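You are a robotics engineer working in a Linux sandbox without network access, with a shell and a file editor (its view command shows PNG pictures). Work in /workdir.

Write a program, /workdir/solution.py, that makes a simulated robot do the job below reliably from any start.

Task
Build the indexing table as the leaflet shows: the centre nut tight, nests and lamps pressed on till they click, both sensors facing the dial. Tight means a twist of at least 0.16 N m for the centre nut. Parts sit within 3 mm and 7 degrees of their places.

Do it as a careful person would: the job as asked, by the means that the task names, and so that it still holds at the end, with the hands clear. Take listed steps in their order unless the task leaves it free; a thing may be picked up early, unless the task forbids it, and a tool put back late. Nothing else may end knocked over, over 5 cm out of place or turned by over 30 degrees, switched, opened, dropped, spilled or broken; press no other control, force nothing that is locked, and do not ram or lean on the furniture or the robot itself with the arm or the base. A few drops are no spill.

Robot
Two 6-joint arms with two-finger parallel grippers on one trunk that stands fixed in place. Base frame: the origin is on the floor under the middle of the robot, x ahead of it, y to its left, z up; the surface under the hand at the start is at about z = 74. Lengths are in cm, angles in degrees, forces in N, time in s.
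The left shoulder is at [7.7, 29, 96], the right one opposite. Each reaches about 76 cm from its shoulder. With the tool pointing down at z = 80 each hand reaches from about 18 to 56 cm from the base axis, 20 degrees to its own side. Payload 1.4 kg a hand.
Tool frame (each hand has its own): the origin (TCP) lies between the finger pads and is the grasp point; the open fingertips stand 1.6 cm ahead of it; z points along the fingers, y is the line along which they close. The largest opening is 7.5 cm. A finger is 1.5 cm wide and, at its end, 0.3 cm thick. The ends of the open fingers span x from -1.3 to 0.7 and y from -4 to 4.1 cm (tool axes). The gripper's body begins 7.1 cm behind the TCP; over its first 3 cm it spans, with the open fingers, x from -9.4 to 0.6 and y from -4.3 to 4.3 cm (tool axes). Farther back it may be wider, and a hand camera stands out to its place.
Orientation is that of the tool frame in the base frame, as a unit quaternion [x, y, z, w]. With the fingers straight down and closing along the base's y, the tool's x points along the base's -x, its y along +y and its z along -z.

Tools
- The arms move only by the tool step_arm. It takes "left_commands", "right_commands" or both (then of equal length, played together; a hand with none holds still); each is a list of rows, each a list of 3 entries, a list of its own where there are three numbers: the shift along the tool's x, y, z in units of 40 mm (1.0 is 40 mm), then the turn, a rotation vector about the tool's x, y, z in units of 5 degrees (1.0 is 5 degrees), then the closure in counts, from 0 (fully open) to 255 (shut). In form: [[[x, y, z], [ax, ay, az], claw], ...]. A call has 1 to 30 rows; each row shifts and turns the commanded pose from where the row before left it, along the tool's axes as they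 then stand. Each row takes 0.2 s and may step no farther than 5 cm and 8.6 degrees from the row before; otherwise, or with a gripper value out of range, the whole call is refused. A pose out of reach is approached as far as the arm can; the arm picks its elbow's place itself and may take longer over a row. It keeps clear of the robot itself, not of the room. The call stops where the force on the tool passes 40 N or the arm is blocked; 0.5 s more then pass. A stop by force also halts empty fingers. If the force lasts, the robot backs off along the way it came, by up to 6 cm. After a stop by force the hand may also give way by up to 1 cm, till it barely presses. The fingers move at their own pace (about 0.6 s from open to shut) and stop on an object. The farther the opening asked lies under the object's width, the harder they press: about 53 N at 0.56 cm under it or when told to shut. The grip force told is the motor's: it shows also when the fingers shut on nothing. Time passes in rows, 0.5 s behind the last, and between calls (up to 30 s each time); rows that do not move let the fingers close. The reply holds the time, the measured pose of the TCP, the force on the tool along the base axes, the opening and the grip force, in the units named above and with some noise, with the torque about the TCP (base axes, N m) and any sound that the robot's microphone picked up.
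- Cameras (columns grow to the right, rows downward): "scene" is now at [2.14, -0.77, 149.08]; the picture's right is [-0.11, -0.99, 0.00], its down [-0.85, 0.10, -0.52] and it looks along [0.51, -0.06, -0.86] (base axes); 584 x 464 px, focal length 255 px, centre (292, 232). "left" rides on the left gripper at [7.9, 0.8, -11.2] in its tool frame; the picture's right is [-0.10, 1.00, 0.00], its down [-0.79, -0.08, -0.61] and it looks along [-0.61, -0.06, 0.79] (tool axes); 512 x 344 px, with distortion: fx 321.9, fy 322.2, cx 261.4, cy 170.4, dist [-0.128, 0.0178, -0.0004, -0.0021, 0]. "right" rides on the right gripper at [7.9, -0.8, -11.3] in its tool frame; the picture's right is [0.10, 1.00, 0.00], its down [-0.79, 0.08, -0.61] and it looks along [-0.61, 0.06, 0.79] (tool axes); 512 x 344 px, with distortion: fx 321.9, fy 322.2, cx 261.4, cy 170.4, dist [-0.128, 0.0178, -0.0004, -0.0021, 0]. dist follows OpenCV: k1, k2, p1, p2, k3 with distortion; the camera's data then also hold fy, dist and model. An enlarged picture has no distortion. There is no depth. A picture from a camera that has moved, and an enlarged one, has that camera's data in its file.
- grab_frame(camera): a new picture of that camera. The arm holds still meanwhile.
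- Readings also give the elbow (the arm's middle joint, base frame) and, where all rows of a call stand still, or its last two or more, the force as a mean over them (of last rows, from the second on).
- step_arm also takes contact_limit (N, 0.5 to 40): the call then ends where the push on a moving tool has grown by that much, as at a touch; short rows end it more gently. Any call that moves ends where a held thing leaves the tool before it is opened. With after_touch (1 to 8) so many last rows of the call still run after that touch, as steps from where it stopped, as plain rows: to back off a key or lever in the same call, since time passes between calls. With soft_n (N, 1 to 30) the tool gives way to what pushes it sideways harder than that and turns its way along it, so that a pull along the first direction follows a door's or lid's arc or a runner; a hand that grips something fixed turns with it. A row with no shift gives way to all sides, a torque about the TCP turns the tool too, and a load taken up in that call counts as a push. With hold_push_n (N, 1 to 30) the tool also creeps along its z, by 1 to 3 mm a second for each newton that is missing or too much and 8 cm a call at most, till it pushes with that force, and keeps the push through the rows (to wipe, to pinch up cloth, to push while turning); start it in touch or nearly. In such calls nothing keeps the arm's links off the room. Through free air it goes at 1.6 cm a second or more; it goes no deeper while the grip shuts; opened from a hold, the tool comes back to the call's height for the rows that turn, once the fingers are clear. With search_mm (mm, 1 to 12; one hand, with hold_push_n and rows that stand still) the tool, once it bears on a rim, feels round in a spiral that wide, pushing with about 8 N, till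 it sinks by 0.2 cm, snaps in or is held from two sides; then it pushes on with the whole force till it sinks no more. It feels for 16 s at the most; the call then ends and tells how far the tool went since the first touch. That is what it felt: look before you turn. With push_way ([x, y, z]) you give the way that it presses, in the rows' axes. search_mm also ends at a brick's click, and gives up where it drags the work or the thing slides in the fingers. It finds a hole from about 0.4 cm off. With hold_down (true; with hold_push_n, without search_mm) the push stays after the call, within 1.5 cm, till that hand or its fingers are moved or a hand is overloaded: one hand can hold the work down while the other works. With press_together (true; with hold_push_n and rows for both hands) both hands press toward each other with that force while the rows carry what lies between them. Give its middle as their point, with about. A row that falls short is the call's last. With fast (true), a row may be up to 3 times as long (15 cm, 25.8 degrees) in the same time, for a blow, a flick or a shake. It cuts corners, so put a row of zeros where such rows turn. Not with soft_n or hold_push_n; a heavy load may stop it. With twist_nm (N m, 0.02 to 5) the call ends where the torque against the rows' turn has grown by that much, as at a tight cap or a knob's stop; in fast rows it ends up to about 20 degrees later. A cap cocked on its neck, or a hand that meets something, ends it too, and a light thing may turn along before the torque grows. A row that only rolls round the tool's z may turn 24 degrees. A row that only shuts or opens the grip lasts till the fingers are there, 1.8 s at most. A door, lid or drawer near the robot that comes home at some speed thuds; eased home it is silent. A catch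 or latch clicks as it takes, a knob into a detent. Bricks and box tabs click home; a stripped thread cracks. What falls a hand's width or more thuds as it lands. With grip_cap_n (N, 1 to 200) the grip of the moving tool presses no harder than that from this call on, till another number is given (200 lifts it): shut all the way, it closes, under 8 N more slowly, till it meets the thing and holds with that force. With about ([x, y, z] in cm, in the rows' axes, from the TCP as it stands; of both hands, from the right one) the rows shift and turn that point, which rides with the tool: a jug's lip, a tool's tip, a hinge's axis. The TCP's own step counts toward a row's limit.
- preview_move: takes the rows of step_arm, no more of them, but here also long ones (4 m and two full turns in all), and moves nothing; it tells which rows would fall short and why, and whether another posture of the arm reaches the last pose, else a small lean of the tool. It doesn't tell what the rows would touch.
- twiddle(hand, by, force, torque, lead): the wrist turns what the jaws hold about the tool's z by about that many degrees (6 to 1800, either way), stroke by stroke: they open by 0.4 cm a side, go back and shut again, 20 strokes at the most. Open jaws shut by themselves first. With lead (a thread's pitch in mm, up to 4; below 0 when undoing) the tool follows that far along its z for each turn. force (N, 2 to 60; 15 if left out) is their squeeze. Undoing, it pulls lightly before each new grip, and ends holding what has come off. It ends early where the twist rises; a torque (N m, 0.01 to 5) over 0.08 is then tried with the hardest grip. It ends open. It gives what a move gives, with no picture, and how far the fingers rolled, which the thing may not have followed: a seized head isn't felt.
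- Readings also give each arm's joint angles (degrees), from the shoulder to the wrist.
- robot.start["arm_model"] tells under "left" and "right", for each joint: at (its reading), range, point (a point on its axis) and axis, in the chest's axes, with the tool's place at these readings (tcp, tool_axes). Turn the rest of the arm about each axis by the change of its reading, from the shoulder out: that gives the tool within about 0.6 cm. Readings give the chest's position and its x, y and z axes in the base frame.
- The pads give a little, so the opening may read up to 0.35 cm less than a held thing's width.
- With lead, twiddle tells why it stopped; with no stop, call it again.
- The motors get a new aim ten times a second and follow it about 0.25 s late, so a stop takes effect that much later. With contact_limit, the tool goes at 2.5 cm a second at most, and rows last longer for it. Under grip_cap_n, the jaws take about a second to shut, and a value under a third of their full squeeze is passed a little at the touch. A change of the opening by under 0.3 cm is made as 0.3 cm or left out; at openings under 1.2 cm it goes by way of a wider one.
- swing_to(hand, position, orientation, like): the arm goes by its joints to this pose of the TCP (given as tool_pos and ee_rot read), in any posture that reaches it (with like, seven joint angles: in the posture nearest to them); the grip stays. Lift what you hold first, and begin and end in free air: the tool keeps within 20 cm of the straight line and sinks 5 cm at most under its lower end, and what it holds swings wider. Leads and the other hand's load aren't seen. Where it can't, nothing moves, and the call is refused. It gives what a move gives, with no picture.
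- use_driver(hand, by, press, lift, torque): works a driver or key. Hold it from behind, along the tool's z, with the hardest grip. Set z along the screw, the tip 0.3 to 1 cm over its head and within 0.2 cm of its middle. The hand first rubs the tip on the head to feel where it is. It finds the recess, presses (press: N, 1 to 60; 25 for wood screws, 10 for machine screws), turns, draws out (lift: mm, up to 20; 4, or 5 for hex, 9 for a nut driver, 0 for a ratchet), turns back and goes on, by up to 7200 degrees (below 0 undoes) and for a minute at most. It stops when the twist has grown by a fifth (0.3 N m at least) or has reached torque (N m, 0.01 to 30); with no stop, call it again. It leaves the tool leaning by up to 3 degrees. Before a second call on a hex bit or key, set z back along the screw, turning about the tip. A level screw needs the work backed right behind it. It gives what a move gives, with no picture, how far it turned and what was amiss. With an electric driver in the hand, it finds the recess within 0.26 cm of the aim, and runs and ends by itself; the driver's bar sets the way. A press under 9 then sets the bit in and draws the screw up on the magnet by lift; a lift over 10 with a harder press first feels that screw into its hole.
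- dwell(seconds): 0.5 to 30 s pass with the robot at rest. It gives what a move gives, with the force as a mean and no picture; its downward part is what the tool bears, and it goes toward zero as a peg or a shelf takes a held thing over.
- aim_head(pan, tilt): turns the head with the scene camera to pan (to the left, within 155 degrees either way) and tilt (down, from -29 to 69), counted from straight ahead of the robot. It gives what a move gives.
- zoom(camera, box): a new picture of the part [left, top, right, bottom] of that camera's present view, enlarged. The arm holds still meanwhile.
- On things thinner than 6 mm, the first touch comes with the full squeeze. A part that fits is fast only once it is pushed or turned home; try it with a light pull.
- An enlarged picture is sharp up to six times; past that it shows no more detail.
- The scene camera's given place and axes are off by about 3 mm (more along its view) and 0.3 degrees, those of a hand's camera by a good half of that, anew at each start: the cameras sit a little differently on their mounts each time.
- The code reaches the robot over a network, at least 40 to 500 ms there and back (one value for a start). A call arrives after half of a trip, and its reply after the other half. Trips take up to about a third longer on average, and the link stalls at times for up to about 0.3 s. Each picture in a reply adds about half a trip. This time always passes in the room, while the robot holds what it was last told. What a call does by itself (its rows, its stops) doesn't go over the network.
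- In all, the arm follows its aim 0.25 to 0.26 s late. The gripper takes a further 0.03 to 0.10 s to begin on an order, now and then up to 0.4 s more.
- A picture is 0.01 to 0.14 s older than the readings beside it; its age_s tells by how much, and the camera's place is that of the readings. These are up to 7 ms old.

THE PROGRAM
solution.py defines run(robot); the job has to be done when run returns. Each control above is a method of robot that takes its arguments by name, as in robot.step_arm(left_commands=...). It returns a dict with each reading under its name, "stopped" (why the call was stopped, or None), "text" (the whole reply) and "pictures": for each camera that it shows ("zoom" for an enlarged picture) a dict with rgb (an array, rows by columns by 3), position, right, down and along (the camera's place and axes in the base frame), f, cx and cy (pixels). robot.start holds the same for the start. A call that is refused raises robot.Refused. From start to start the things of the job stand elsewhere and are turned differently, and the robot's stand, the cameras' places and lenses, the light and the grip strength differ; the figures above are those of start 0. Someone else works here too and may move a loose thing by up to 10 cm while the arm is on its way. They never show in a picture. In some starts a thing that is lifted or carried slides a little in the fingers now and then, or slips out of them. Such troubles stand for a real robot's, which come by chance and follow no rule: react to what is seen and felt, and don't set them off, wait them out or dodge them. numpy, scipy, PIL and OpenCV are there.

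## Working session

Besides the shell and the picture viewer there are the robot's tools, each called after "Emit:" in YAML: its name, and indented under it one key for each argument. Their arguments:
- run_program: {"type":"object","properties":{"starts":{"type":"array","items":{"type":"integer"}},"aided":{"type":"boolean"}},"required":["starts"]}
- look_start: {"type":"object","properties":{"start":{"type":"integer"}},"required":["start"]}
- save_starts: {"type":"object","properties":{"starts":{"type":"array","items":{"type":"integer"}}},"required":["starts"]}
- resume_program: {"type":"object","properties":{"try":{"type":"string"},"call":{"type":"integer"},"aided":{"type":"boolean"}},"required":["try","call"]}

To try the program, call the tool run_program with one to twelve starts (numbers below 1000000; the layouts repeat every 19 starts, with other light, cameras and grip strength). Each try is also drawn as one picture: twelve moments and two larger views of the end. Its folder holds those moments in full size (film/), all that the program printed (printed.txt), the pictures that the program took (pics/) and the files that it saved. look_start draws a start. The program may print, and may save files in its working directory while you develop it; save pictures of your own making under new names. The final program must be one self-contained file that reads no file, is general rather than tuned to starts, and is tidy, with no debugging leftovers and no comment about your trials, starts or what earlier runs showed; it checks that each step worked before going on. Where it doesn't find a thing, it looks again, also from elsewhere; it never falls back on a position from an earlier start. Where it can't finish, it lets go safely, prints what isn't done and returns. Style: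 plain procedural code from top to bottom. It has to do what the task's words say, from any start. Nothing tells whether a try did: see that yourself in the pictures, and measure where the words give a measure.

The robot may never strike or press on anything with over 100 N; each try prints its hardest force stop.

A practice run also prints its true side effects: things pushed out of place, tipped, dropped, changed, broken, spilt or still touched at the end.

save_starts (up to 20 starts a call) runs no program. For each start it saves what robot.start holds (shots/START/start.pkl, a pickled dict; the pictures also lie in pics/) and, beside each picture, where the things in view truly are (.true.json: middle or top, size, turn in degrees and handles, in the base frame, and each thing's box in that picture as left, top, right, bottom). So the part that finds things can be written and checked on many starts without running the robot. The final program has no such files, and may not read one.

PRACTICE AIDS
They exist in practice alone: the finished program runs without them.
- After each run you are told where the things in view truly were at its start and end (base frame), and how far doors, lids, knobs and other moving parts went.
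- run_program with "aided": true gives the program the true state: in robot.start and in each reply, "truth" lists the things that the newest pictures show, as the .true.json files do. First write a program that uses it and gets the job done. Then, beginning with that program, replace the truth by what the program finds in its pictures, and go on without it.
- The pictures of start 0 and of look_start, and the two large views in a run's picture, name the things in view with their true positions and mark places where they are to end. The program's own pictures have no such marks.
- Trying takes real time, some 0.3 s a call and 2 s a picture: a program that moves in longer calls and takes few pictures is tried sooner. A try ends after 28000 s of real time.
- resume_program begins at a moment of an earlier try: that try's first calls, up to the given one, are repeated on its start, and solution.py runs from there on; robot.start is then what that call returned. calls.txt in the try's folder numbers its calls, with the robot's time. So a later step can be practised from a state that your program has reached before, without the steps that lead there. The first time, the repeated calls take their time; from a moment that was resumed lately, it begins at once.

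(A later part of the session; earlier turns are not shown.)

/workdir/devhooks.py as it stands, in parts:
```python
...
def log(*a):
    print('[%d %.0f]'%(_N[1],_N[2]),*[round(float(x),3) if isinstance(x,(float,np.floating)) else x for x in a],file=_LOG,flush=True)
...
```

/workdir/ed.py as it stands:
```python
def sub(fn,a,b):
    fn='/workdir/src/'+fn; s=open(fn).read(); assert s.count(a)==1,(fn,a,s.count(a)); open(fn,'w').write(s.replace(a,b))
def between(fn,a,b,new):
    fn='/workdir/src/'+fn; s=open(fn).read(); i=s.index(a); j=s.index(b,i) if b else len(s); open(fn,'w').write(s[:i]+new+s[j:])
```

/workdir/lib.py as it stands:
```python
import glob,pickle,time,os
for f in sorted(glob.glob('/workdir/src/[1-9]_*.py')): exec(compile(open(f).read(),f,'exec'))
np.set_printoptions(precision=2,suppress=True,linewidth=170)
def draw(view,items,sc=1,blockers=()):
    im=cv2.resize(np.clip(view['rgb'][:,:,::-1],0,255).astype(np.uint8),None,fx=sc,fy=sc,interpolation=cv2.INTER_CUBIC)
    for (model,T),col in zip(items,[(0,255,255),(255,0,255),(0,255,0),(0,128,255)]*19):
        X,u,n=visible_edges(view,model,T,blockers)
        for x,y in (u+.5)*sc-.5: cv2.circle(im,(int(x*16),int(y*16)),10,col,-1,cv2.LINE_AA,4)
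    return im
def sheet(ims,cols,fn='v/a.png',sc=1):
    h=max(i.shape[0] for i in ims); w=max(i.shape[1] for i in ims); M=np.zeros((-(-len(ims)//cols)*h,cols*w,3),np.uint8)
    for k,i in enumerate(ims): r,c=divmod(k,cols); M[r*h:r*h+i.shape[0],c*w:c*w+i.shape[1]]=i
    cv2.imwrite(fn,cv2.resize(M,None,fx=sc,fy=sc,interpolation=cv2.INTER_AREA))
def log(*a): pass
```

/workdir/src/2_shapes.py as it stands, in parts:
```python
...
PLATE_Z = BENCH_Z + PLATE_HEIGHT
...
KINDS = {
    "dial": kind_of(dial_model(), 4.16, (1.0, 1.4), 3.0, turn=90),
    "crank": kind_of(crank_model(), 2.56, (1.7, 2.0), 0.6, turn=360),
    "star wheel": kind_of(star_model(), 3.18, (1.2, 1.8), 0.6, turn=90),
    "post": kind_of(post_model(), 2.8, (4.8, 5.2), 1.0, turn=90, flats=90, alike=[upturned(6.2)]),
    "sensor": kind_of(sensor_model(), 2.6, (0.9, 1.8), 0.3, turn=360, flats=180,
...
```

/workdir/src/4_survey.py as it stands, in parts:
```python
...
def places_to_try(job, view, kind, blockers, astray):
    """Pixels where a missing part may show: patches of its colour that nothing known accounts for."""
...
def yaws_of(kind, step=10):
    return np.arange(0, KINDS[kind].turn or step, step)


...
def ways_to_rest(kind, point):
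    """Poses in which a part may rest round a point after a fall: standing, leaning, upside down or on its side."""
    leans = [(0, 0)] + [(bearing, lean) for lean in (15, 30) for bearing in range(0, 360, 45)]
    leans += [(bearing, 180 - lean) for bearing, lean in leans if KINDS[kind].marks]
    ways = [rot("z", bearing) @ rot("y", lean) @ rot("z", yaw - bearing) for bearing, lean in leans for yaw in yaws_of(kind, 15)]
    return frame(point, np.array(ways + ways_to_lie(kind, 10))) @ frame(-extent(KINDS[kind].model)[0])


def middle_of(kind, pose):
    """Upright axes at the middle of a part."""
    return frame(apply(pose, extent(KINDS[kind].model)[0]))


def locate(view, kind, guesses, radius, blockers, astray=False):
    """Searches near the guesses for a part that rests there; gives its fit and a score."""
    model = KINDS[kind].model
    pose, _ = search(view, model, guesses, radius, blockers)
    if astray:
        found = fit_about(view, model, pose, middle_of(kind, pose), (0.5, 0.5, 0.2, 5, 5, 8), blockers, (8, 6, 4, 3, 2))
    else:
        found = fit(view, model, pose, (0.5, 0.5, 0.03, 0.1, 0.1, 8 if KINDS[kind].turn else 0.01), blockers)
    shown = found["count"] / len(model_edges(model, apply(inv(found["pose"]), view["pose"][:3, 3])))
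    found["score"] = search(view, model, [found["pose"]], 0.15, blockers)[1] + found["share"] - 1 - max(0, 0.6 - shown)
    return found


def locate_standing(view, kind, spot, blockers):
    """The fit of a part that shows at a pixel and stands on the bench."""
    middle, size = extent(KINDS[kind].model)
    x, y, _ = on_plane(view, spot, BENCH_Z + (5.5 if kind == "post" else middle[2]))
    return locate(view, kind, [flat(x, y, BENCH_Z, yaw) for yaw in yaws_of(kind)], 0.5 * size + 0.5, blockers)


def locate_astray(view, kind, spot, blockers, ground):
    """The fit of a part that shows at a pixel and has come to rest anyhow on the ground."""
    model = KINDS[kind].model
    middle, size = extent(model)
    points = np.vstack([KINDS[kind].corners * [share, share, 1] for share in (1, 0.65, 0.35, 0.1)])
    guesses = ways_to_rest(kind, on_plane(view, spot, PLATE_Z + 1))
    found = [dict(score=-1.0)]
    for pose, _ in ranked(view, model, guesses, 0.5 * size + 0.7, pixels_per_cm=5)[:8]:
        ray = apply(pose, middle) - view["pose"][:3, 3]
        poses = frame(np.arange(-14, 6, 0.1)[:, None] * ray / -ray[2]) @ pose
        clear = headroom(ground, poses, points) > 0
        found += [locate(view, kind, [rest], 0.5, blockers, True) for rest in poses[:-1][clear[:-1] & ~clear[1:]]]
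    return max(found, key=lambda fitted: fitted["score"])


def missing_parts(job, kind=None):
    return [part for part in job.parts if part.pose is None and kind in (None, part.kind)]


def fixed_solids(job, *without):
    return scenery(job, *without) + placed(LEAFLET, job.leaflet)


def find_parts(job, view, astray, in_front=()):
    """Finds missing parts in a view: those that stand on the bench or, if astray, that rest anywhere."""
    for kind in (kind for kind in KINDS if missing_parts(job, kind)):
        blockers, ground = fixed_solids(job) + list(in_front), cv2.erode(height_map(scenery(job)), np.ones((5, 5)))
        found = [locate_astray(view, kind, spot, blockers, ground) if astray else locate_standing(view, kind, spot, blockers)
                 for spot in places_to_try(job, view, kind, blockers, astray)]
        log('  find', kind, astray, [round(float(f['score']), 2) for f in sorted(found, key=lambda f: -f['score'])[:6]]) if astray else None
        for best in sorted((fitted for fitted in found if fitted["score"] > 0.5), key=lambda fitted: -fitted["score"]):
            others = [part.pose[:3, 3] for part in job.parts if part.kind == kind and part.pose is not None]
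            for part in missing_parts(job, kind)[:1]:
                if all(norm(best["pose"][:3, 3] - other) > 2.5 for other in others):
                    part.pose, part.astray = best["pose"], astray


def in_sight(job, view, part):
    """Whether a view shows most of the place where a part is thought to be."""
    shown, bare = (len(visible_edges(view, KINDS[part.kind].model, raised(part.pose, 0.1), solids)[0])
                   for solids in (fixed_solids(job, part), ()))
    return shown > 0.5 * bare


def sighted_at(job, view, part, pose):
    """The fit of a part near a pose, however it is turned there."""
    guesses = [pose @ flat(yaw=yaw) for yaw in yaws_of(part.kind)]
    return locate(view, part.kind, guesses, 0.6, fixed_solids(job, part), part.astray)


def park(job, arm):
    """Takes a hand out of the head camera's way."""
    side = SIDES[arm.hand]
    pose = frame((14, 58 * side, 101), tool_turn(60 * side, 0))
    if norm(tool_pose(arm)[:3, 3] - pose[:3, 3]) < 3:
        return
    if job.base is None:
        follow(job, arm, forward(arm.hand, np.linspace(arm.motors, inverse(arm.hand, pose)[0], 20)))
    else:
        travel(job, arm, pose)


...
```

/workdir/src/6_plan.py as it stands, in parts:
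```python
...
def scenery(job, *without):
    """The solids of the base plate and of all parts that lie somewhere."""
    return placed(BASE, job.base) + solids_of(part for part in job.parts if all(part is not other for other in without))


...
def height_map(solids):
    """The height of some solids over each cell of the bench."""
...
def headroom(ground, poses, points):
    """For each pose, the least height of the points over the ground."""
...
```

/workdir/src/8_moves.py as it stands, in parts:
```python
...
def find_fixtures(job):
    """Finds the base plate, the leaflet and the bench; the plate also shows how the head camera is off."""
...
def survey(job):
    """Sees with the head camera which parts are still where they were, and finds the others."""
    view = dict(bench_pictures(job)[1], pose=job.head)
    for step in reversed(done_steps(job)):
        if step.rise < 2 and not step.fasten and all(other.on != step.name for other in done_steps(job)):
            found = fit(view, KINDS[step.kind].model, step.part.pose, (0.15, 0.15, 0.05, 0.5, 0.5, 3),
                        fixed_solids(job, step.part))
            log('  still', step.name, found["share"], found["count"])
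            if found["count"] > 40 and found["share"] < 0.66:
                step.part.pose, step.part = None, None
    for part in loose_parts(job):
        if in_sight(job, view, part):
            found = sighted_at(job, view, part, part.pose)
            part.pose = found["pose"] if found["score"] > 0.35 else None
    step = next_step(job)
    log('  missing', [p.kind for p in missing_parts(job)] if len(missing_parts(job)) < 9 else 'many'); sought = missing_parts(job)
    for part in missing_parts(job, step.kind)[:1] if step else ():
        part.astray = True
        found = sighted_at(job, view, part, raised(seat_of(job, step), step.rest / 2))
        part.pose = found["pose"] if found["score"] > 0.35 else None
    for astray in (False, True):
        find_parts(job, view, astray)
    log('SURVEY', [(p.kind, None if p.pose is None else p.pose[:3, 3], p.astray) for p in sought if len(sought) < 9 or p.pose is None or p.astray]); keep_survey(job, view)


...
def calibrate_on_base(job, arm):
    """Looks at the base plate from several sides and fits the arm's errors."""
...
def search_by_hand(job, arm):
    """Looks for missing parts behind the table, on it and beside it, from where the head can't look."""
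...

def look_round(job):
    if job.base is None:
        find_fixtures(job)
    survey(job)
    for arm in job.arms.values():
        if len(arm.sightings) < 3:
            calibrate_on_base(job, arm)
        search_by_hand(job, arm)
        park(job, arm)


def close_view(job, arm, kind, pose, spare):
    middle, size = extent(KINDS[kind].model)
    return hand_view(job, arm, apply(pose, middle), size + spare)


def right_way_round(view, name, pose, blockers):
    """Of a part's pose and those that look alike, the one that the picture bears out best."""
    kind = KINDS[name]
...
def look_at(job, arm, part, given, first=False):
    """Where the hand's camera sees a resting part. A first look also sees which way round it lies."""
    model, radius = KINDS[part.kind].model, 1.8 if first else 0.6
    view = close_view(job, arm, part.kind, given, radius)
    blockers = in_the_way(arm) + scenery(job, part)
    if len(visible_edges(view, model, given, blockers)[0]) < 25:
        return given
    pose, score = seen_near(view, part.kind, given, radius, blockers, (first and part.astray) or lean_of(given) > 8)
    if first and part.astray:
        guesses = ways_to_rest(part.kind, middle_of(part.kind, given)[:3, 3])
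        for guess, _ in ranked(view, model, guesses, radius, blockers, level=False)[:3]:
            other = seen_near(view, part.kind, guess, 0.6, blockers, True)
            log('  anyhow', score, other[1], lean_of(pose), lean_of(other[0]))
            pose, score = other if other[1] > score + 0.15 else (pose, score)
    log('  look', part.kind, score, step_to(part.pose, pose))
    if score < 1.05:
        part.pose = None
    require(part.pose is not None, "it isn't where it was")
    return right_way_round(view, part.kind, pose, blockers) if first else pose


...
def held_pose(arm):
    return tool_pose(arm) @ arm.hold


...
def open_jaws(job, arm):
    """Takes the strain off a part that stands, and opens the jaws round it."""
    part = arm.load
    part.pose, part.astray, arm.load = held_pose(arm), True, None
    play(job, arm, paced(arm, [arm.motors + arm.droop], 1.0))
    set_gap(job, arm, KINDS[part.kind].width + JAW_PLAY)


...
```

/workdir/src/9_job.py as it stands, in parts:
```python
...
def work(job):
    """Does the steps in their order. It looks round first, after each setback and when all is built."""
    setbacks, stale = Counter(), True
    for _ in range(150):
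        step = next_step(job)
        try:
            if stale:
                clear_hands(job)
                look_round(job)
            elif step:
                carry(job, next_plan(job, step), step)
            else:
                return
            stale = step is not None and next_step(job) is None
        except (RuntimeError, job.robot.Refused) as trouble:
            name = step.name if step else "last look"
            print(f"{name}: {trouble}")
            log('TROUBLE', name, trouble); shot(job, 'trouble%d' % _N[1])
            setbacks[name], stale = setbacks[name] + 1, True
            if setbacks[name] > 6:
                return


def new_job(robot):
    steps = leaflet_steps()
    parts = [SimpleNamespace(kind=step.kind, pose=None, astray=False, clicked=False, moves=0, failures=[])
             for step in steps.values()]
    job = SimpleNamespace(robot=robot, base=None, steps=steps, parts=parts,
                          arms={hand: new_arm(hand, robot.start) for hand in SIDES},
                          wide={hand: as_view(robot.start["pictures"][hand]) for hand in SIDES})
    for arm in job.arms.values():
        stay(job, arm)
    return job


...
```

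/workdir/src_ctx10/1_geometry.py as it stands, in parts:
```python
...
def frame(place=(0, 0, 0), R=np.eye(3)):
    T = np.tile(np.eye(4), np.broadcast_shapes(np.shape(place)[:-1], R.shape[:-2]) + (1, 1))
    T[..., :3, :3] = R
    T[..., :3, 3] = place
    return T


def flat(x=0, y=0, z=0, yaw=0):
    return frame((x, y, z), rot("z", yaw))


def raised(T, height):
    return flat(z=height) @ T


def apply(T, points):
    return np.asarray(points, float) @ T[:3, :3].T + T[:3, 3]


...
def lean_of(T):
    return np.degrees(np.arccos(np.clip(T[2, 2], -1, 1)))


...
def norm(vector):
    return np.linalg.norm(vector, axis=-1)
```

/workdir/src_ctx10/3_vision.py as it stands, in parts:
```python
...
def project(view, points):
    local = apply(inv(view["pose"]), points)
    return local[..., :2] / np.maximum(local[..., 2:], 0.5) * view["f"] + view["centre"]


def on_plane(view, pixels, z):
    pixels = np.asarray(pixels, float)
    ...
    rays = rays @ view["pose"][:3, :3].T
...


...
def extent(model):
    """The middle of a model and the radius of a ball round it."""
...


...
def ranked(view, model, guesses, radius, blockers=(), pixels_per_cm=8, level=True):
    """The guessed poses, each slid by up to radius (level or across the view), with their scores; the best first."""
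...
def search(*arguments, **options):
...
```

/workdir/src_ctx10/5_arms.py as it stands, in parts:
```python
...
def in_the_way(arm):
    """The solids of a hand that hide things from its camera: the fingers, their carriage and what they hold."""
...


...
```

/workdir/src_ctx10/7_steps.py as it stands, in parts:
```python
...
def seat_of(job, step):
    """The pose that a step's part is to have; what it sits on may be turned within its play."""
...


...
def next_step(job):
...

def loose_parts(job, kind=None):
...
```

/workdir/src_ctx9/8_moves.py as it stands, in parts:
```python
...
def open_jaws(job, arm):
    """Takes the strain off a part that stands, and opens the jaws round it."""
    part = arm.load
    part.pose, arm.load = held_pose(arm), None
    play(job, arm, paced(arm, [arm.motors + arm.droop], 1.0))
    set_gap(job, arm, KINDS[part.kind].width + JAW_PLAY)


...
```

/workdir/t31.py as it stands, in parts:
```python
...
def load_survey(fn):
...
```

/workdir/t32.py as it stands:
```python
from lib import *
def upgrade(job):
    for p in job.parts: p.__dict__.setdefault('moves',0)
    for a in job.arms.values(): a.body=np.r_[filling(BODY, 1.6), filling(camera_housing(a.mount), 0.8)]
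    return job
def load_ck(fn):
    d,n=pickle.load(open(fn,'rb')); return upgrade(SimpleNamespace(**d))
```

```bash
cd /workdir && du -sh runs/037_start58/* | sort -h | tail -5; rm -rf runs/03[2345]_*/pics runs/036_*/pics runs/03[2-6]_*/film; find runs/03[2-3]_*/f -name '*.pkl' -delete; for d in runs/037_*; do du -sh $d/pics $d/f | tr '\n' ' '; echo; done; df -h . | tail -1; cat t40.py t41.py t31.py
```

```text
1.7M	runs/037_start58/survey405.png
1.7M	runs/037_start58/survey436.png
2.2M	runs/037_start58/film
57M	runs/037_start58/pics
8.8G	runs/037_start58/f
51M	runs/037_start57/pics 259M	runs/037_start57/f 
57M	runs/037_start58/pics 8.8G	runs/037_start58/f 
48M	runs/037_start59/pics 552M	runs/037_start59/f 
94M	runs/037_start60/pics 8.4G	runs/037_start60/f 
68M	runs/037_start61/pics 337M	runs/037_start61/f 
95M	runs/037_start62/pics 401M	runs/037_start62/f 
116M	runs/037_start63/pics 9.3G	runs/037_start63/f 
56M	runs/037_start64/pics 275M	runs/037_start64/f 
50M	runs/037_start65/pics 254M	runs/037_start65/f 
51M	runs/037_start66/pics 388M	runs/037_start66/f 
/dev/vda        252G   47G   36G  57% /
# replay the survey logic on saved head views
from t31 import *
from t33 import play_out
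import lib
for fn in sys.argv[1:]:
    job,view=load_survey(fn)
    if view['rgb'].shape[1]==512: print(fn,'hand view'); continue
    job.head=view['pose']
    L=[]
    survey.__globals__.update(bench_pictures=lambda job:(None,view),keep_survey=lambda *a:None,log=lambda *a:L.append(' '.join(str(round(float(x),2)) if isinstance(x,(float,np.floating)) else str(x) for x in a)))
    for p in job.parts:
        if p.astray and all(p is not s.part for s in job.steps.values()): p.pose=None
    t0=time.time(); survey(job); print(fn,len(done_steps(job)),'%.0fs'%(time.time()-t0),' |'.join(L)[:900],[round(lean_of(p.pose)) for p in job.parts if p.astray and p.pose is not None],flush=True)
# how well are known loose parts re-found in saved hand views?
from t31 import *
for fn in sys.argv[1:]:
    job,view=load_survey(fn)
    if view['rgb'].shape[1]!=512: continue
    arm=min(job.arms.values(),key=lambda a:norm(camera_pose(a)[:3,3]-view['pose'][:3,3])); front=in_the_way(arm); out=[]
    for p in loose_parts(job):
        u=project(view,p.pose[:3,3])
        if not inside(view,u,10): continue
        T=p.pose; p.pose=None; blockers=fixed_solids(job)+front
        F=sorted([locate_standing(view,p.kind,s,blockers) for s in places_to_try(job,view,p.kind,blockers,False)],key=lambda f:-f['score'])
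        out.append((p.kind,[(round(float(f['score']),2),round(float(norm(f['pose'][:3,3]-T[:3,3])),1)) for f in F[:2]])); p.pose=T
    print(fn,out,flush=True)
# stray search on saved surveys: t31.py file.pkl:kind ...
from lib import *
import lib,sys
from t32 import upgrade
def load_survey(fn):
    d=pickle.load(open(fn,'rb')); view=dict(d['view'],rgb=cv2.imread(fn[:-3]+'png')[:,:,::-1].astype(np.float32).copy())
    return upgrade(SimpleNamespace(**d["job"])),view
if __name__=='__main__':
    ims=[]
    for a in sys.argv[1:]:
        fn,kind=a.split(':'); job,view=load_survey(fn)
        for p in job.parts:
            if p.kind==kind and p.astray: p.pose=None
        t0=time.time(); front=[]
        if view['rgb'].shape[1]==512:
            arm=min(job.arms.values(),key=lambda a:norm(camera_pose(a)[:3,3]-view['pose'][:3,3])); front=in_the_way(arm)
        blockers,ground=fixed_solids(job)+front,cv2.erode(height_map(scenery(job)),np.ones((5,5)))
        F=sorted([locate_astray(view,kind,s,blockers,ground) for s in places_to_try(job,view,kind,blockers,True)],key=lambda f:-f['score'])
        print(a,'%.0fs'%(time.time()-t0),len(F),[(round(f['score'],2),f.get('count'),f['pose'][:3,3].round(1).tolist(),round(lean_of(f['pose']))) for f in F[:4] if 'pose' in f])
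        im=draw(view,[(KINDS[kind].model,f['pose']) for f in F[:1]],blockers=blockers)
        if im.shape[1]>512:
            u=project(view,F[0]['pose'][:3,3]).astype(int); im=cv2.resize(im[max(0,u[1]-86):u[1]+86,max(0,u[0]-128):u[0]+128],None,fx=2,fy=2,interpolation=cv2.INTER_CUBIC)
        ims.append(im)
    sheet(ims,3,sc=.8)
```

```bash
cd /workdir && for s in 58 60 63; do find runs/037_start$s/f -name '*.pkl' -delete; done; df -h . | tail -1
for s in 58 60 63 66 59; do echo == $s; ls runs/037_start$s | grep 'survey.*pkl' | tr '\n' ' '; echo; grep -E 'DROP|TROUBLE|SURVEY' runs/037_start$s/log.txt | cut -c1-200 | tail -12; done; cat lib.py
```

```text
/dev/vda        252G   23G   60G  28% /
== 58
survey25.pkl survey280.pkl survey282.pkl survey284.pkl survey286.pkl survey288.pkl survey292.pkl survey294.pkl survey296.pkl survey298.pkl survey311.pkl survey313.pkl survey315.pkl survey317.pkl survey319.pkl survey323.pkl survey325.pkl survey343.pkl survey345.pkl survey347.pkl survey349.pkl survey351.pkl survey355.pkl survey357.pkl survey359.pkl survey361.pkl survey374.pkl survey376.pkl survey378.pkl survey380.pkl survey382.pkl survey386.pkl survey388.pkl survey390.pkl survey392.pkl survey405.pkl survey407.pkl survey409.pkl survey411.pkl survey413.pkl survey417.pkl survey419.pkl survey421.pkl survey423.pkl survey436.pkl survey438.pkl survey440.pkl survey442.pkl survey444.pkl survey448.pkl survey450.pkl survey452.pkl survey454.pkl 
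[280 505] SURVEY [('dial', None, True)]
[299 783] TROUBLE dial it is not in sight
[311 786] SURVEY [('dial', None, True)]
[330 1022] TROUBLE dial it isn't where it was
[343 1034] SURVEY [('dial', None, True)]
[362 1312] TROUBLE dial it is not in sight
[374 1316] SURVEY [('dial', None, True)]
[393 1595] TROUBLE dial it is not in sight
[405 1598] SURVEY [('dial', None, True)]
[424 1875] TROUBLE dial it is not in sight
[436 1878] SURVEY [('dial', None, True)]
[455 2151] TROUBLE dial it is not in sight
== 60
survey1103.pkl survey1212.pkl survey1214.pkl survey1216.pkl survey1218.pkl survey1220.pkl survey1224.pkl survey1226.pkl survey1228.pkl survey1230.pkl survey1243.pkl survey1245.pkl survey1247.pkl survey1249.pkl survey1251.pkl survey1255.pkl survey1272.pkl survey1274.pkl survey1276.pkl survey1278.pkl survey1280.pkl survey1284.pkl survey1286.pkl survey1288.pkl survey129.pkl survey1290.pkl survey1303.pkl survey1305.pkl survey1307.pkl survey1309.pkl survey1311.pkl survey1315.pkl survey1317.pkl survey1319.pkl survey1321.pkl survey1334.pkl survey1336.pkl survey1338.pkl survey1340.pkl survey1342.pkl survey1346.pkl survey1348.pkl survey1350.pkl survey1352.pkl survey1365.pkl survey1367.pkl survey1369.pkl survey1371.pkl survey1373.pkl survey1377.pkl survey1379.pkl survey1381.pkl survey1383.pkl survey166.pkl survey215.pkl survey25.pkl survey298.pkl survey334.pkl survey835.pkl survey989.pkl 
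[1212 1768] SURVEY [('post', None, True)]
[1231 2005] TROUBLE left post it is not in sight
[1243 2007] SURVEY [('post', None, True)]
[1259 2184] TROUBLE left post it isn't where it was
[1272 2193] SURVEY [('post', None, True)]
[1291 2426] TROUBLE left post it is not in sight
[1303 2428] SURVEY [('post', None, True)]
[1322 2675] TROUBLE left post it is not in sight
[1334 2677] SURVEY [('post', None, True)]
[1353 2915] TROUBLE left post it is not in sight
[1365 2917] SURVEY [('post', None, True)]
[1384 3148] TROUBLE left post it is not in sight
== 63
survey1146.pkl survey1204.pkl survey1337.pkl survey1340.pkl survey1342.pkl survey1344.pkl survey1346.pkl survey1349.pkl survey1351.pkl survey1353.pkl survey1355.pkl survey1370.pkl survey1373.pkl survey1375.pkl survey1377.pkl survey1379.pkl survey138.pkl survey1382.pkl survey1384.pkl survey1386.pkl survey1388.pkl survey1403.pkl survey1406.pkl survey1408.pkl survey1410.pkl survey1412.pkl survey1415.pkl survey1417.pkl survey1419.pkl survey1421.pkl survey1436.pkl survey1439.pkl survey1441.pkl survey1443.pkl survey1445.pkl survey1448.pkl survey1450.pkl survey1452.pkl survey1454.pkl survey1469.pkl survey1472.pkl survey1474.pkl survey1476.pkl survey1478.pkl survey1481.pkl survey1483.pkl survey1485.pkl survey1487.pkl survey1502.pkl survey1505.pkl survey1507.pkl survey1509.pkl survey1511.pkl survey1514.pkl survey1516.pkl survey1518.pkl survey1520.pkl survey177.pkl survey240.pkl survey29.pkl survey804.pkl survey877.pkl survey99.pkl survey999.pkl 
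[1337 1986] SURVEY [('post', None, True)]
[1356 2217] TROUBLE left post it is not in sight
[1370 2219] SURVEY [('post', None, True)]
[1389 2448] TROUBLE left post it is not in sight
[1403 2450] SURVEY [('post', None, True)]
[1422 2691] TROUBLE left post it is not in sight
[1436 2693] SURVEY [('post', None, True)]
[1455 2924] TROUBLE left post it is not in sight
[1469 2926] SURVEY [('post', None, True)]
[1488 3152] TROUBLE left post it is not in sight
[1502 3154] SURVEY [('post', None, True)]
[1521 3384] TROUBLE left post it is not in sight
== 66
survey101.pkl survey103.pkl survey105.pkl survey25.pkl survey307.pkl survey310.pkl survey312.pkl survey314.pkl survey316.pkl survey319.pkl survey321.pkl survey323.pkl survey325.pkl survey344.pkl survey347.pkl survey349.pkl survey351.pkl survey353.pkl survey356.pkl survey358.pkl survey360.pkl survey362.pkl survey381.pkl survey384.pkl survey386.pkl survey388.pkl survey390.pkl survey393.pkl survey395.pkl survey397.pkl survey399.pkl survey418.pkl survey421.pkl survey423.pkl survey425.pkl survey427.pkl survey430.pkl survey432.pkl survey434.pkl survey436.pkl survey455.pkl survey458.pkl survey460.pkl survey462.pkl survey464.pkl survey467.pkl survey469.pkl survey471.pkl survey473.pkl survey492.pkl survey495.pkl survey497.pkl survey87.pkl survey90.pkl survey92.pkl survey94.pkl survey96.pkl survey99.pkl 
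[307 432] SURVEY [('dial', array([36.86, -0.58, 74.  ]), False), ('green lamp', None, np.False_)]
[330 496] TROUBLE dial it isn't where it was
[344 505] SURVEY [('dial', array([36.86, -0.58, 74.  ]), False), ('green lamp', None, np.False_)]
[367 570] TROUBLE dial it isn't where it was
[381 579] SURVEY [('dial', array([36.86, -0.58, 74.  ]), False), ('green lamp', None, np.False_)]
[404 644] TROUBLE dial it isn't where it was
[418 653] SURVEY [('dial', array([36.86, -0.58, 74.  ]), False), ('green lamp', None, np.False_)]
[441 716] TROUBLE dial it isn't where it was
[455 724] SURVEY [('dial', array([36.86, -0.58, 74.  ]), False), ('green lamp', None, np.False_)]
[478 789] TROUBLE dial it isn't where it was
[492 798] SURVEY [('dial', array([36.86, -0.58, 74.  ]), False), ('green lamp', None, np.False_)]
[502 835] TROUBLE dial it isn't where it was
== 59
survey29.pkl survey311.pkl survey314.pkl survey329.pkl survey332.pkl survey334.pkl survey371.pkl survey374.pkl survey376.pkl survey397.pkl survey400.pkl survey402.pkl survey404.pkl survey406.pkl survey410.pkl survey412.pkl survey447.pkl survey450.pkl survey452.pkl survey473.pkl survey476.pkl survey478.pkl survey480.pkl survey482.pkl survey486.pkl survey488.pkl 
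[311 451] SURVEY [('nut', None, True)]
[315 472] TROUBLE centre nut no hand gets at it
[329 504] SURVEY [('nut', None, True)]
[355 557] TROUBLE centre nut the jaws missed it
[371 565] SURVEY [('nut', None, True)]
[381 596] TROUBLE centre nut it isn't where it was
[397 606] SURVEY [('nut', None, True)]
[431 684] TROUBLE centre nut the jaws missed it
[447 692] SURVEY [('nut', None, True)]
[457 724] TROUBLE centre nut it isn't where it was
[473 733] SURVEY [('nut', None, True)]
[493 792] TROUBLE centre nut it isn't where it was
import glob,pickle,time,os
for f in sorted(glob.glob('/workdir/src/[1-9]_*.py')): exec(compile(open(f).read(),f,'exec'))
np.set_printoptions(precision=2,suppress=True,linewidth=170)
def draw(view,items,sc=1,blockers=()):
    im=cv2.resize(np.clip(view['rgb'][:,:,::-1],0,255).astype(np.uint8),None,fx=sc,fy=sc,interpolation=cv2.INTER_CUBIC)
    for (model,T),col in zip(items,[(0,255,255),(255,0,255),(0,255,0),(0,128,255)]*19):
        X,u,n=visible_edges(view,model,T,blockers)
        for x,y in (u+.5)*sc-.5: cv2.circle(im,(int(x*16),int(y*16)),10,col,-1,cv2.LINE_AA,4)
    return im
def sheet(ims,cols,fn='v/a.png',sc=1):
    h=max(i.shape[0] for i in ims); w=max(i.shape[1] for i in ims); M=np.zeros((-(-len(ims)//cols)*h,cols*w,3),np.uint8)
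    for k,i in enumerate(ims): r,c=divmod(k,cols); M[r*h:r*h+i.shape[0],c*w:c*w+i.shape[1]]=i
    cv2.imwrite(fn,cv2.resize(M,None,fx=sc,fy=sc,interpolation=cv2.INTER_AREA))
def log(*a): pass
```

```bash
cd /workdir && cat > t49.py <<'E'
# crops of head surveys round given points: t49.py run:call:x,y,z ...
from t31 import *
ims=[]
for a in sys.argv[1:]:
    r,c,p=a.split(':'); job,view=load_survey(f'runs/{r}/survey{c}.pkl'); im=np.clip(view['rgb'][:,:,::-1],0,255).astype(np.uint8)
    if im.shape[1]>512:
        u=project(view,np.array(eval(p),float)).astype(int); im=cv2.resize(im[max(0,u[1]-115):u[1]+115,max(0,u[0]-171):u[0]+171],(512,344),interpolation=cv2.INTER_CUBIC)
    cv2.putText(im,a,(4,14),0,.45,(0,0,255),1); ims.append(im)
sheet(ims,3)
E
python3 t49.py 037_start58:280:46.7,12.2,83 037_start58:284:0 037_start58:286:0 037_start66:307:38,0,78 037_start66:312:0 037_start66:314:0 037_start60:1212:49.8,21.6,77 037_start60:1214:0 037_start60:1216:0 037_start63:1337:46,1.6,80 037_start63:1342:0 037_start63:1344:0
```

```text
(no output)
```

View /workdir/v/a.png

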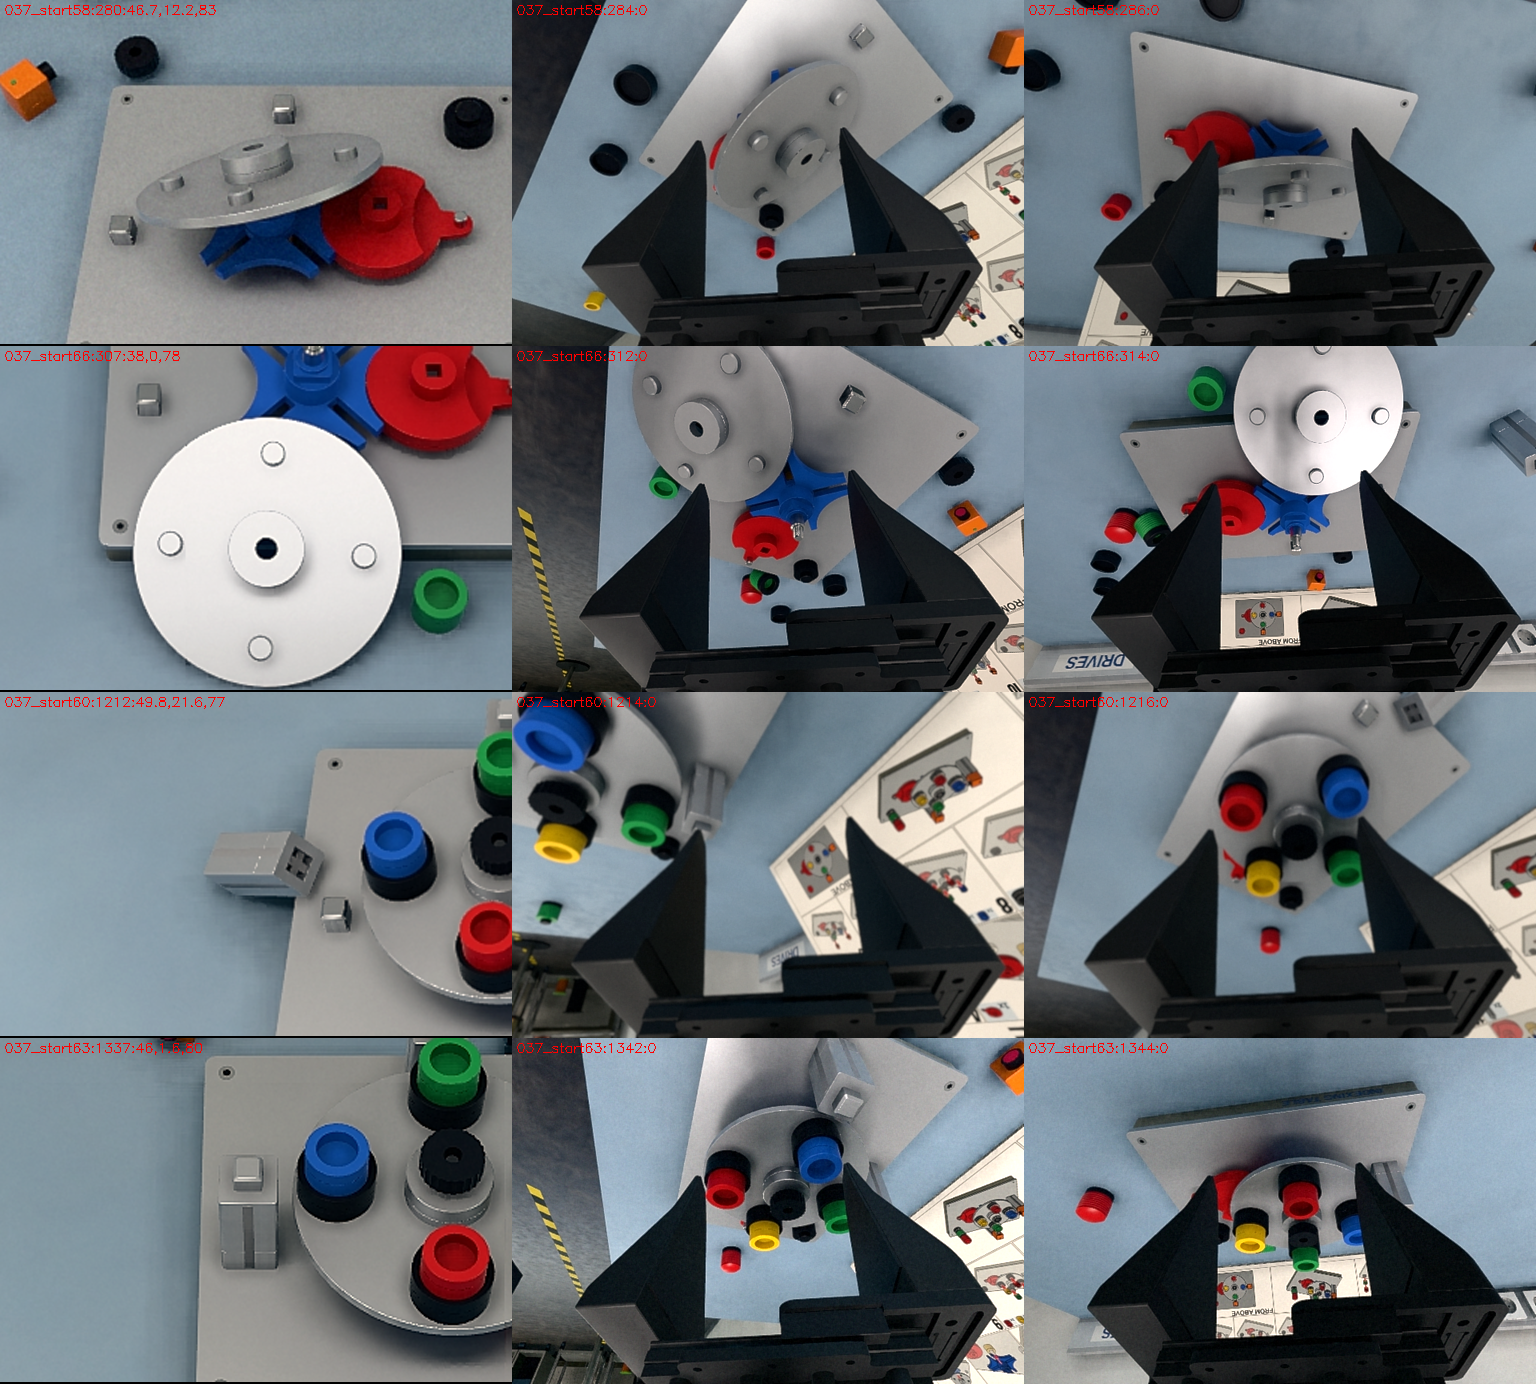

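```bash
cd /workdir && grep -v '   fit ' runs/037_start59/log.txt | awk -F'[][ ]' '$2>=296' | cut -c1-190 | head -70; python3 t49.py 037_start59:311:46,0,78 037_start59:314:0 037_start59:334:0 037_start59:376:0 037_start59:412:0 037_start59:452:0
```

```text
[311 451]   missing ['nut']
[311 451]   find nut True [0.34, 0.19, 0.19, 0.06, -0.05, -1.0]
[311 451] SURVEY [('nut', None, True)]
[314 464]   find nut True [0.5, -0.14, -1.0, -1.0, -1.0, -1.0]
[314 464]   by hand left 17 2 []
[315 472] TROUBLE centre nut no hand gets at it
[329 504]   missing ['nut']
[329 504]   find nut True [0.33, 0.23, 0.2, 0.18, 0.04, 0.04]
[329 504] SURVEY [('nut', None, True)]
[332 518]   find nut True [-0.59, -1.0, -1.0, -1.0, -1.0, -1.0]
[332 518]   by hand left 17 2 ['nut']
[334 523]   find nut True [0.61]
[334 523]   by hand left 0 0 []
[335 529] CARRY nut -> centre nut right tilt 30.0 short 0.0 cost 2.79 from [ 57.79 -13.69  77.96] lean 4
[339 537]   anyhow 1.073 1.341 3.059 33.423
[339 537]   anyhow 1.341 1.371 33.423 33.766
[339 537]   anyhow 1.341 1.113 33.423 10.482
[339 537]   look nut 1.341 [ -0.21  -1.36  -0.3  -11.26 -27.77   2.32]
[339 537]   alike 1.356 [1.36 0.68]
[339 537]   REPLAN [ -0.21  -1.36  -0.3  -11.26 -27.77   2.32]
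[339 537] CARRY nut -> (array([ 43., -45.]), 0) right tilt -10.0 short 0.0 cost 4.794 from [ 57.59 -15.07  77.73] lean 33
[344 545]   anyhow 1.344 1.375 34.689 31.188
[344 545]   anyhow 1.344 1.08 34.689 89.229
[344 545]   anyhow 1.344 1.379 34.689 31.442
[344 545]   look nut 1.344 [ 0.29 -0.25  0.07  3.92 -3.11  0.01]
[344 545]   alike 1.335 [1.34 0.58]
[346 548]   look nut 1.424 [-0.22 -0.06 -0.14  0.44  0.89  0.  ]
[354 556]   look nut 1.369 [-0.41 -0.06 -0.33 -1.41  0.76  0.01]
[354 556]   grip miss [ 0.01 -0.02  0.16]
[355 557]   gap 0.0
[355 557] TROUBLE centre nut the jaws missed it
[371 565]   missing ['nut']
[371 565]   find nut True [0.34, 0.09, 0.08, -0.03, -0.09, -1.0]
[371 565] SURVEY [('nut', None, True)]
[374 578]   find nut True [-0.32, -1.0, -1.0, -1.0, -1.0]
[374 578]   by hand left 17 2 ['nut']
[376 582]   find nut True [0.7]
[376 582]   by hand left 0 0 []
[377 588] CARRY nut -> centre nut right tilt 25.0 short 0.0 cost 3.024 from [ 57.7  -13.49  78.08] lean 5
[381 596]   anyhow 0.158 0.635 4.482 86.171
[381 596]   anyhow 0.635 0.635 86.171 85.238
[381 596]   anyhow 0.635 0.606 86.171 86.248
[381 596]   look nut 0.635 [  1.    -1.17  -0.67  65.93  71.9  -66.81]
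[381 596] TROUBLE centre nut it isn't where it was
[397 606]   missing ['nut']
[397 606]   find nut True [0.33, 0.17, 0.13, 0.1, 0.06, -1.0]
[397 606] SURVEY [('nut', None, True)]
[400 618]   find nut True [-0.01, -0.05, -0.07, -0.07, -0.12, -1.0]
[400 618]   by hand left 17 2 ['nut']
[402 625]   find nut True [0.46]
[402 625]   by hand left 0 0 ['nut']
[404 629]   find nut True [0.21, 0.15, 0.12, 0.03, 0.03, 0.01]
[404 629]   by hand left -5 0 ['nut']
[406 637]   find nut True []
[406 637]   by hand left 10 35 ['nut']
[410 646]   find nut True [0.17, -0.15, -1.0, -1.0, -1.0]
[410 646]   by hand right 17 -2 ['nut']
[412 651]   find nut True [0.64, 0.61, 0.46, 0.42, 0.26, 0.03]
[412 651]   by hand right 0 0 []
[413 661] CARRY nut -> (array([ 43., -45.]), 0) right tilt 0.0 short 0.0 cost 5.62 from [ 57.83 -15.83  78.33] lean 31
[417 669]   anyhow 1.414 1.462 33.013 32.964
[417 669]   anyhow 1.414 1.294 33.013 8.558
[417 669]   anyhow 1.414 1.282 33.013 8.523
[417 669]   look nut 1.414 [-0.55 -0.11 -0.28  3.89 -1.61  0.  ]
[417 669]   alike 1.408 [1.41 0.67]
[419 672]   look nut 1.372 [-0.28 -0.08 -0.33 -0.23 -2.95 -0.  ]
[426 679]   look nut 1.372 [-0.39 -0.07 -0.62 -0.05 -5.75  0.01]
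[426 679]   grip miss [-0.03 -0.01  0.31]
[430 682]   look nut 1.397 [-0.37 -0.08 -0.68  0.26 -7.63  0.03]
[430 682]   grip miss [ 0.03 -0.03  0.16]
```

View /workdir/v/a.png

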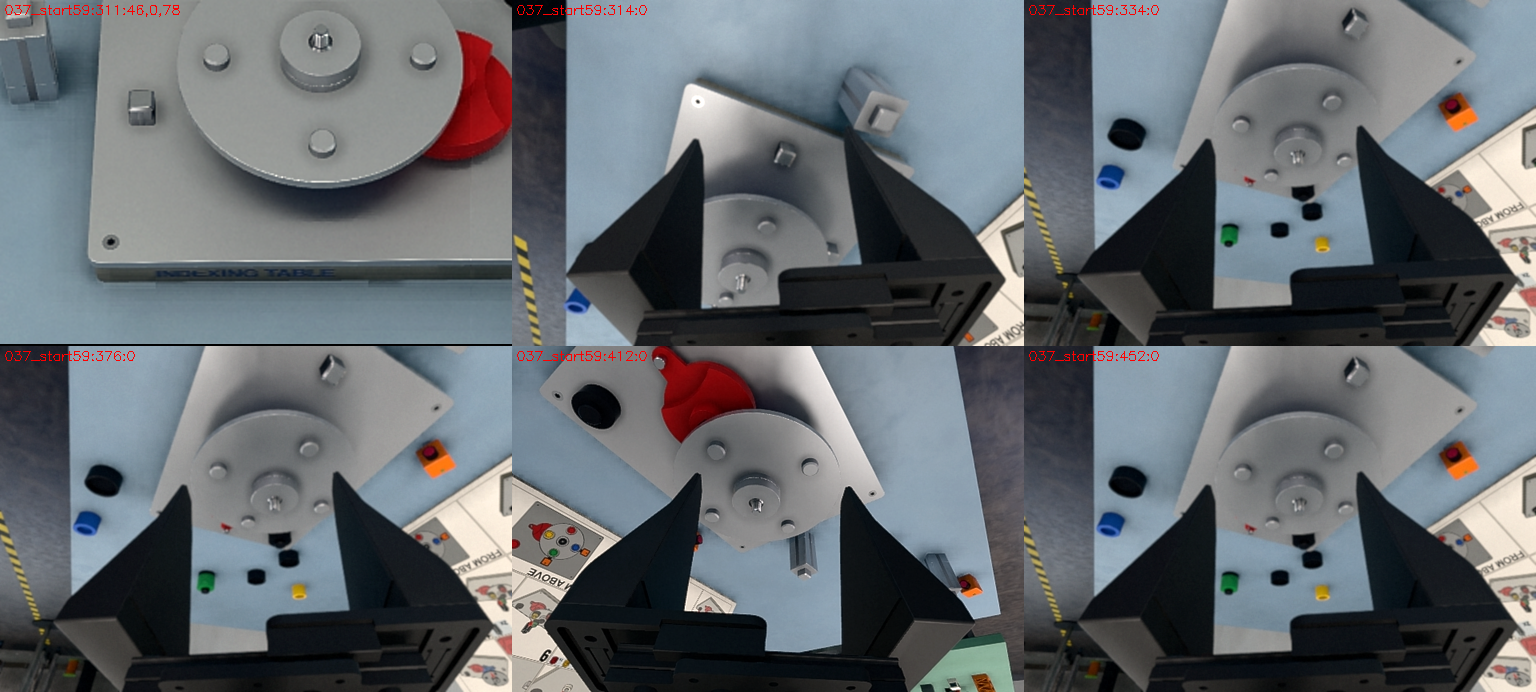

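```bash
cd /workdir && cp -r src src_ctx11 && cat ed.py && cat t32.py && cat > e_1.py <<'E'
from ed import *
sub('4_survey.py','for lean in (15, 30) for bearing in range(0, 360, 45)]','for lean in (15, 30, 45, 60) for bearing in range(0, 360, 45)]')
between('4_survey.py','    found["score"] = search(view, model, [found','def locate_standing','''    score = search(view, model, [found["pose"]], 0.15, blockers)[1] + found["share"] - 1 - max(0, 0.6 - shown)
    return SimpleNamespace(kind=kind, pose=found["pose"], astray=astray, score=score)


''')
sub('4_survey.py','that rests there; gives its fit and a score."""','that rests there; gives the find, with its pose and a score."""')
sub('4_survey.py','"""The fit of a part that shows at a pixel and stands on the bench."""','"""The find of a part that shows at a pixel and stands on the bench."""')
between('4_survey.py','def locate_astray','def missing_parts','''def locate_astray(view, kind, spot, blockers, ground):
    """Finds of a part that shows at a pixel and has come to rest anyhow on the ground."""
    model, finds = KINDS[kind].model, []
    middle, size = extent(model)
    points = np.vstack([KINDS[kind].corners * [share, share, 1] for share in (1, 0.65, 0.35, 0.1)])
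    guesses = ways_to_rest(kind, on_plane(view, spot, PLATE_Z + 1))
    for pose, _ in ranked(view, model, guesses, 0.5 * size + 0.7, pixels_per_cm=5)[:8]:
        ray = apply(pose, middle) - view["pose"][:3, 3]
        poses = frame(np.arange(-14, 6, 0.1)[:, None] * ray / -ray[2]) @ pose
        clear = headroom(ground, poses, points) > 0
        finds += [locate(view, kind, [rest], 0.5, blockers, True) for rest in poses[:-1][clear[:-1] & ~clear[1:]]]
    return finds


def locate_at(view, kind, pose, blockers, astray):
    """The find of a part near a pose, however it is turned there."""
    return locate(view, kind, [pose @ flat(yaw=yaw) for yaw in yaws_of(kind)], 0.6, blockers, astray)


''')
between('4_survey.py','def find_parts','def in_sight','''def finds_in(job, view, kind, blockers, astray):
    """Where a view may show a part of some kind: standing on the bench or, if astray, also anywhere else."""
    finds = [locate_standing(view, kind, spot, blockers) for spot in places_to_try(job, view, kind, blockers, False)]
    step, ground = next_step(job), cv2.erode(height_map(scenery(job)), np.ones((5, 5)))
    for spot in places_to_try(job, view, kind, blockers, True) if astray else ():
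        finds += locate_astray(view, kind, spot, blockers, ground)
    if astray and step and step.kind == kind:
        finds.append(locate_at(view, kind, raised(seat_of(job, step), step.rest / 2), blockers, True))
        finds[-1].score += 0.15
    return finds


def accept(job, finds, least):
    """Takes the best finds for missing parts. One counts for less each time that it has been taken before."""
    def near(find, others, distance):
        middle = middle_of(find.kind, find.pose)[:3, 3]
        return sum(norm(middle_of(other.kind, other.pose)[:3, 3] - middle) < distance
                   for other in others if other.kind == find.kind and other.pose is not None)

    def trust(find):
        return find.score - 0.15 * near(find, job.accepted, 1.5)

    for find in sorted(finds, key=lambda find: 0.1 * find.astray - trust(find)):
        for part in missing_parts(job, find.kind)[:1]:
            if trust(find) > least and not near(find, job.parts, 2.5):
                part.pose, part.astray = find.pose, find.astray
                job.accepted.append(find)


def find_parts(job, view, in_front=()):
    """Looks for the missing parts in a view; those that haven't been lifted probably still stand on the bench."""
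    for astray in (False, True):
        for kind in KINDS:
            if any(astray or not part.astray for part in missing_parts(job, kind)):
                finds = finds_in(job, view, kind, fixed_solids(job) + list(in_front), astray)
                log('  find', kind, astray, [(round(float(f.score), 2), f.pose[:3, 3].round(1).tolist(), round(lean_of(f.pose))) for f in sorted(finds, key=lambda f: -f.score)[:3]]) if astray else None
                accept(job, finds, 0.5)
                job.hints += finds


''')
between('4_survey.py','def sighted_at','def park','')
between('8_moves.py','            found = sighted_at(job, view, part, part.pose)',"    log('SURVEY'",'''            find = locate_at(view, part.kind, part.pose, fixed_solids(job, part), part.astray)
            part.pose = find.pose if find.score > 0.35 else None
    log('  missing', [p.kind for p in missing_parts(job)] if len(missing_parts(job)) < 9 else 'many'); sought = missing_parts(job)
    find_parts(job, view)
''')
sub('8_moves.py','''            for astray in (False, True):
                find_parts(job, view, astray, in_the_way(arm))
''','''            find_parts(job, view, in_the_way(arm))
''')
between('8_moves.py','def look_round','def close_view','''def look_round(job):
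    """Finds the parts. Where the next one shows nowhere clearly, the best hint of it is to be looked at."""
    job.hints = []
    if job.base is None:
        find_fixtures(job)
    survey(job)
    for arm in job.arms.values():
        if len(arm.sightings) < 3:
            calibrate_on_base(job, arm)
        search_by_hand(job, arm)
        park(job, arm)
    step = next_step(job)
    if step and not loose_parts(job, step.kind):
        accept(job, [find for find in job.hints if find.kind == step.kind], 0.1)
        log('HINT', [(p.pose[:3, 3], lean_of(p.pose)) for p in loose_parts(job, step.kind)])


''')
sub('8_moves.py','''    part.pose = None
    return pose
''','''    part.pose, part.astray = None, True
    return pose
''')
sub('8_moves.py','part.pose, part.astray, arm.load = held_pose(arm), True, None','part.pose, arm.load = held_pose(arm), None')
sub('9_job.py','base=None, steps=steps, parts=parts,','base=None, steps=steps, parts=parts, accepted=[], hints=[],')
sub('9_job.py','except (RuntimeError, job.robot.Refused) as trouble:','except Exception as trouble:')
sub('9_job.py',"log('TROUBLE', name, trouble);","log('TROUBLE', name, trouble, '' if type(trouble) is RuntimeError else 'CRASH ' + traceback.format_exc());")
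E
python3 e_1.py && grep -n "sighted_at\|\"score\"" src/*.py
```

```text
def sub(fn,a,b):
    fn='/workdir/src/'+fn; s=open(fn).read(); assert s.count(a)==1,(fn,a,s.count(a)); open(fn,'w').write(s.replace(a,b))
def between(fn,a,b,new):
    fn='/workdir/src/'+fn; s=open(fn).read(); i=s.index(a); j=s.index(b,i) if b else len(s); open(fn,'w').write(s[:i]+new+s[j:])
from lib import *
def upgrade(job):
    for p in job.parts: p.__dict__.setdefault('moves',0)
    for a in job.arms.values(): a.body=np.r_[filling(BODY, 1.6), filling(camera_housing(a.mount), 0.8)]
    return job
def load_ck(fn):
    d,n=pickle.load(open(fn,'rb')); return upgrade(SimpleNamespace(**d))
```

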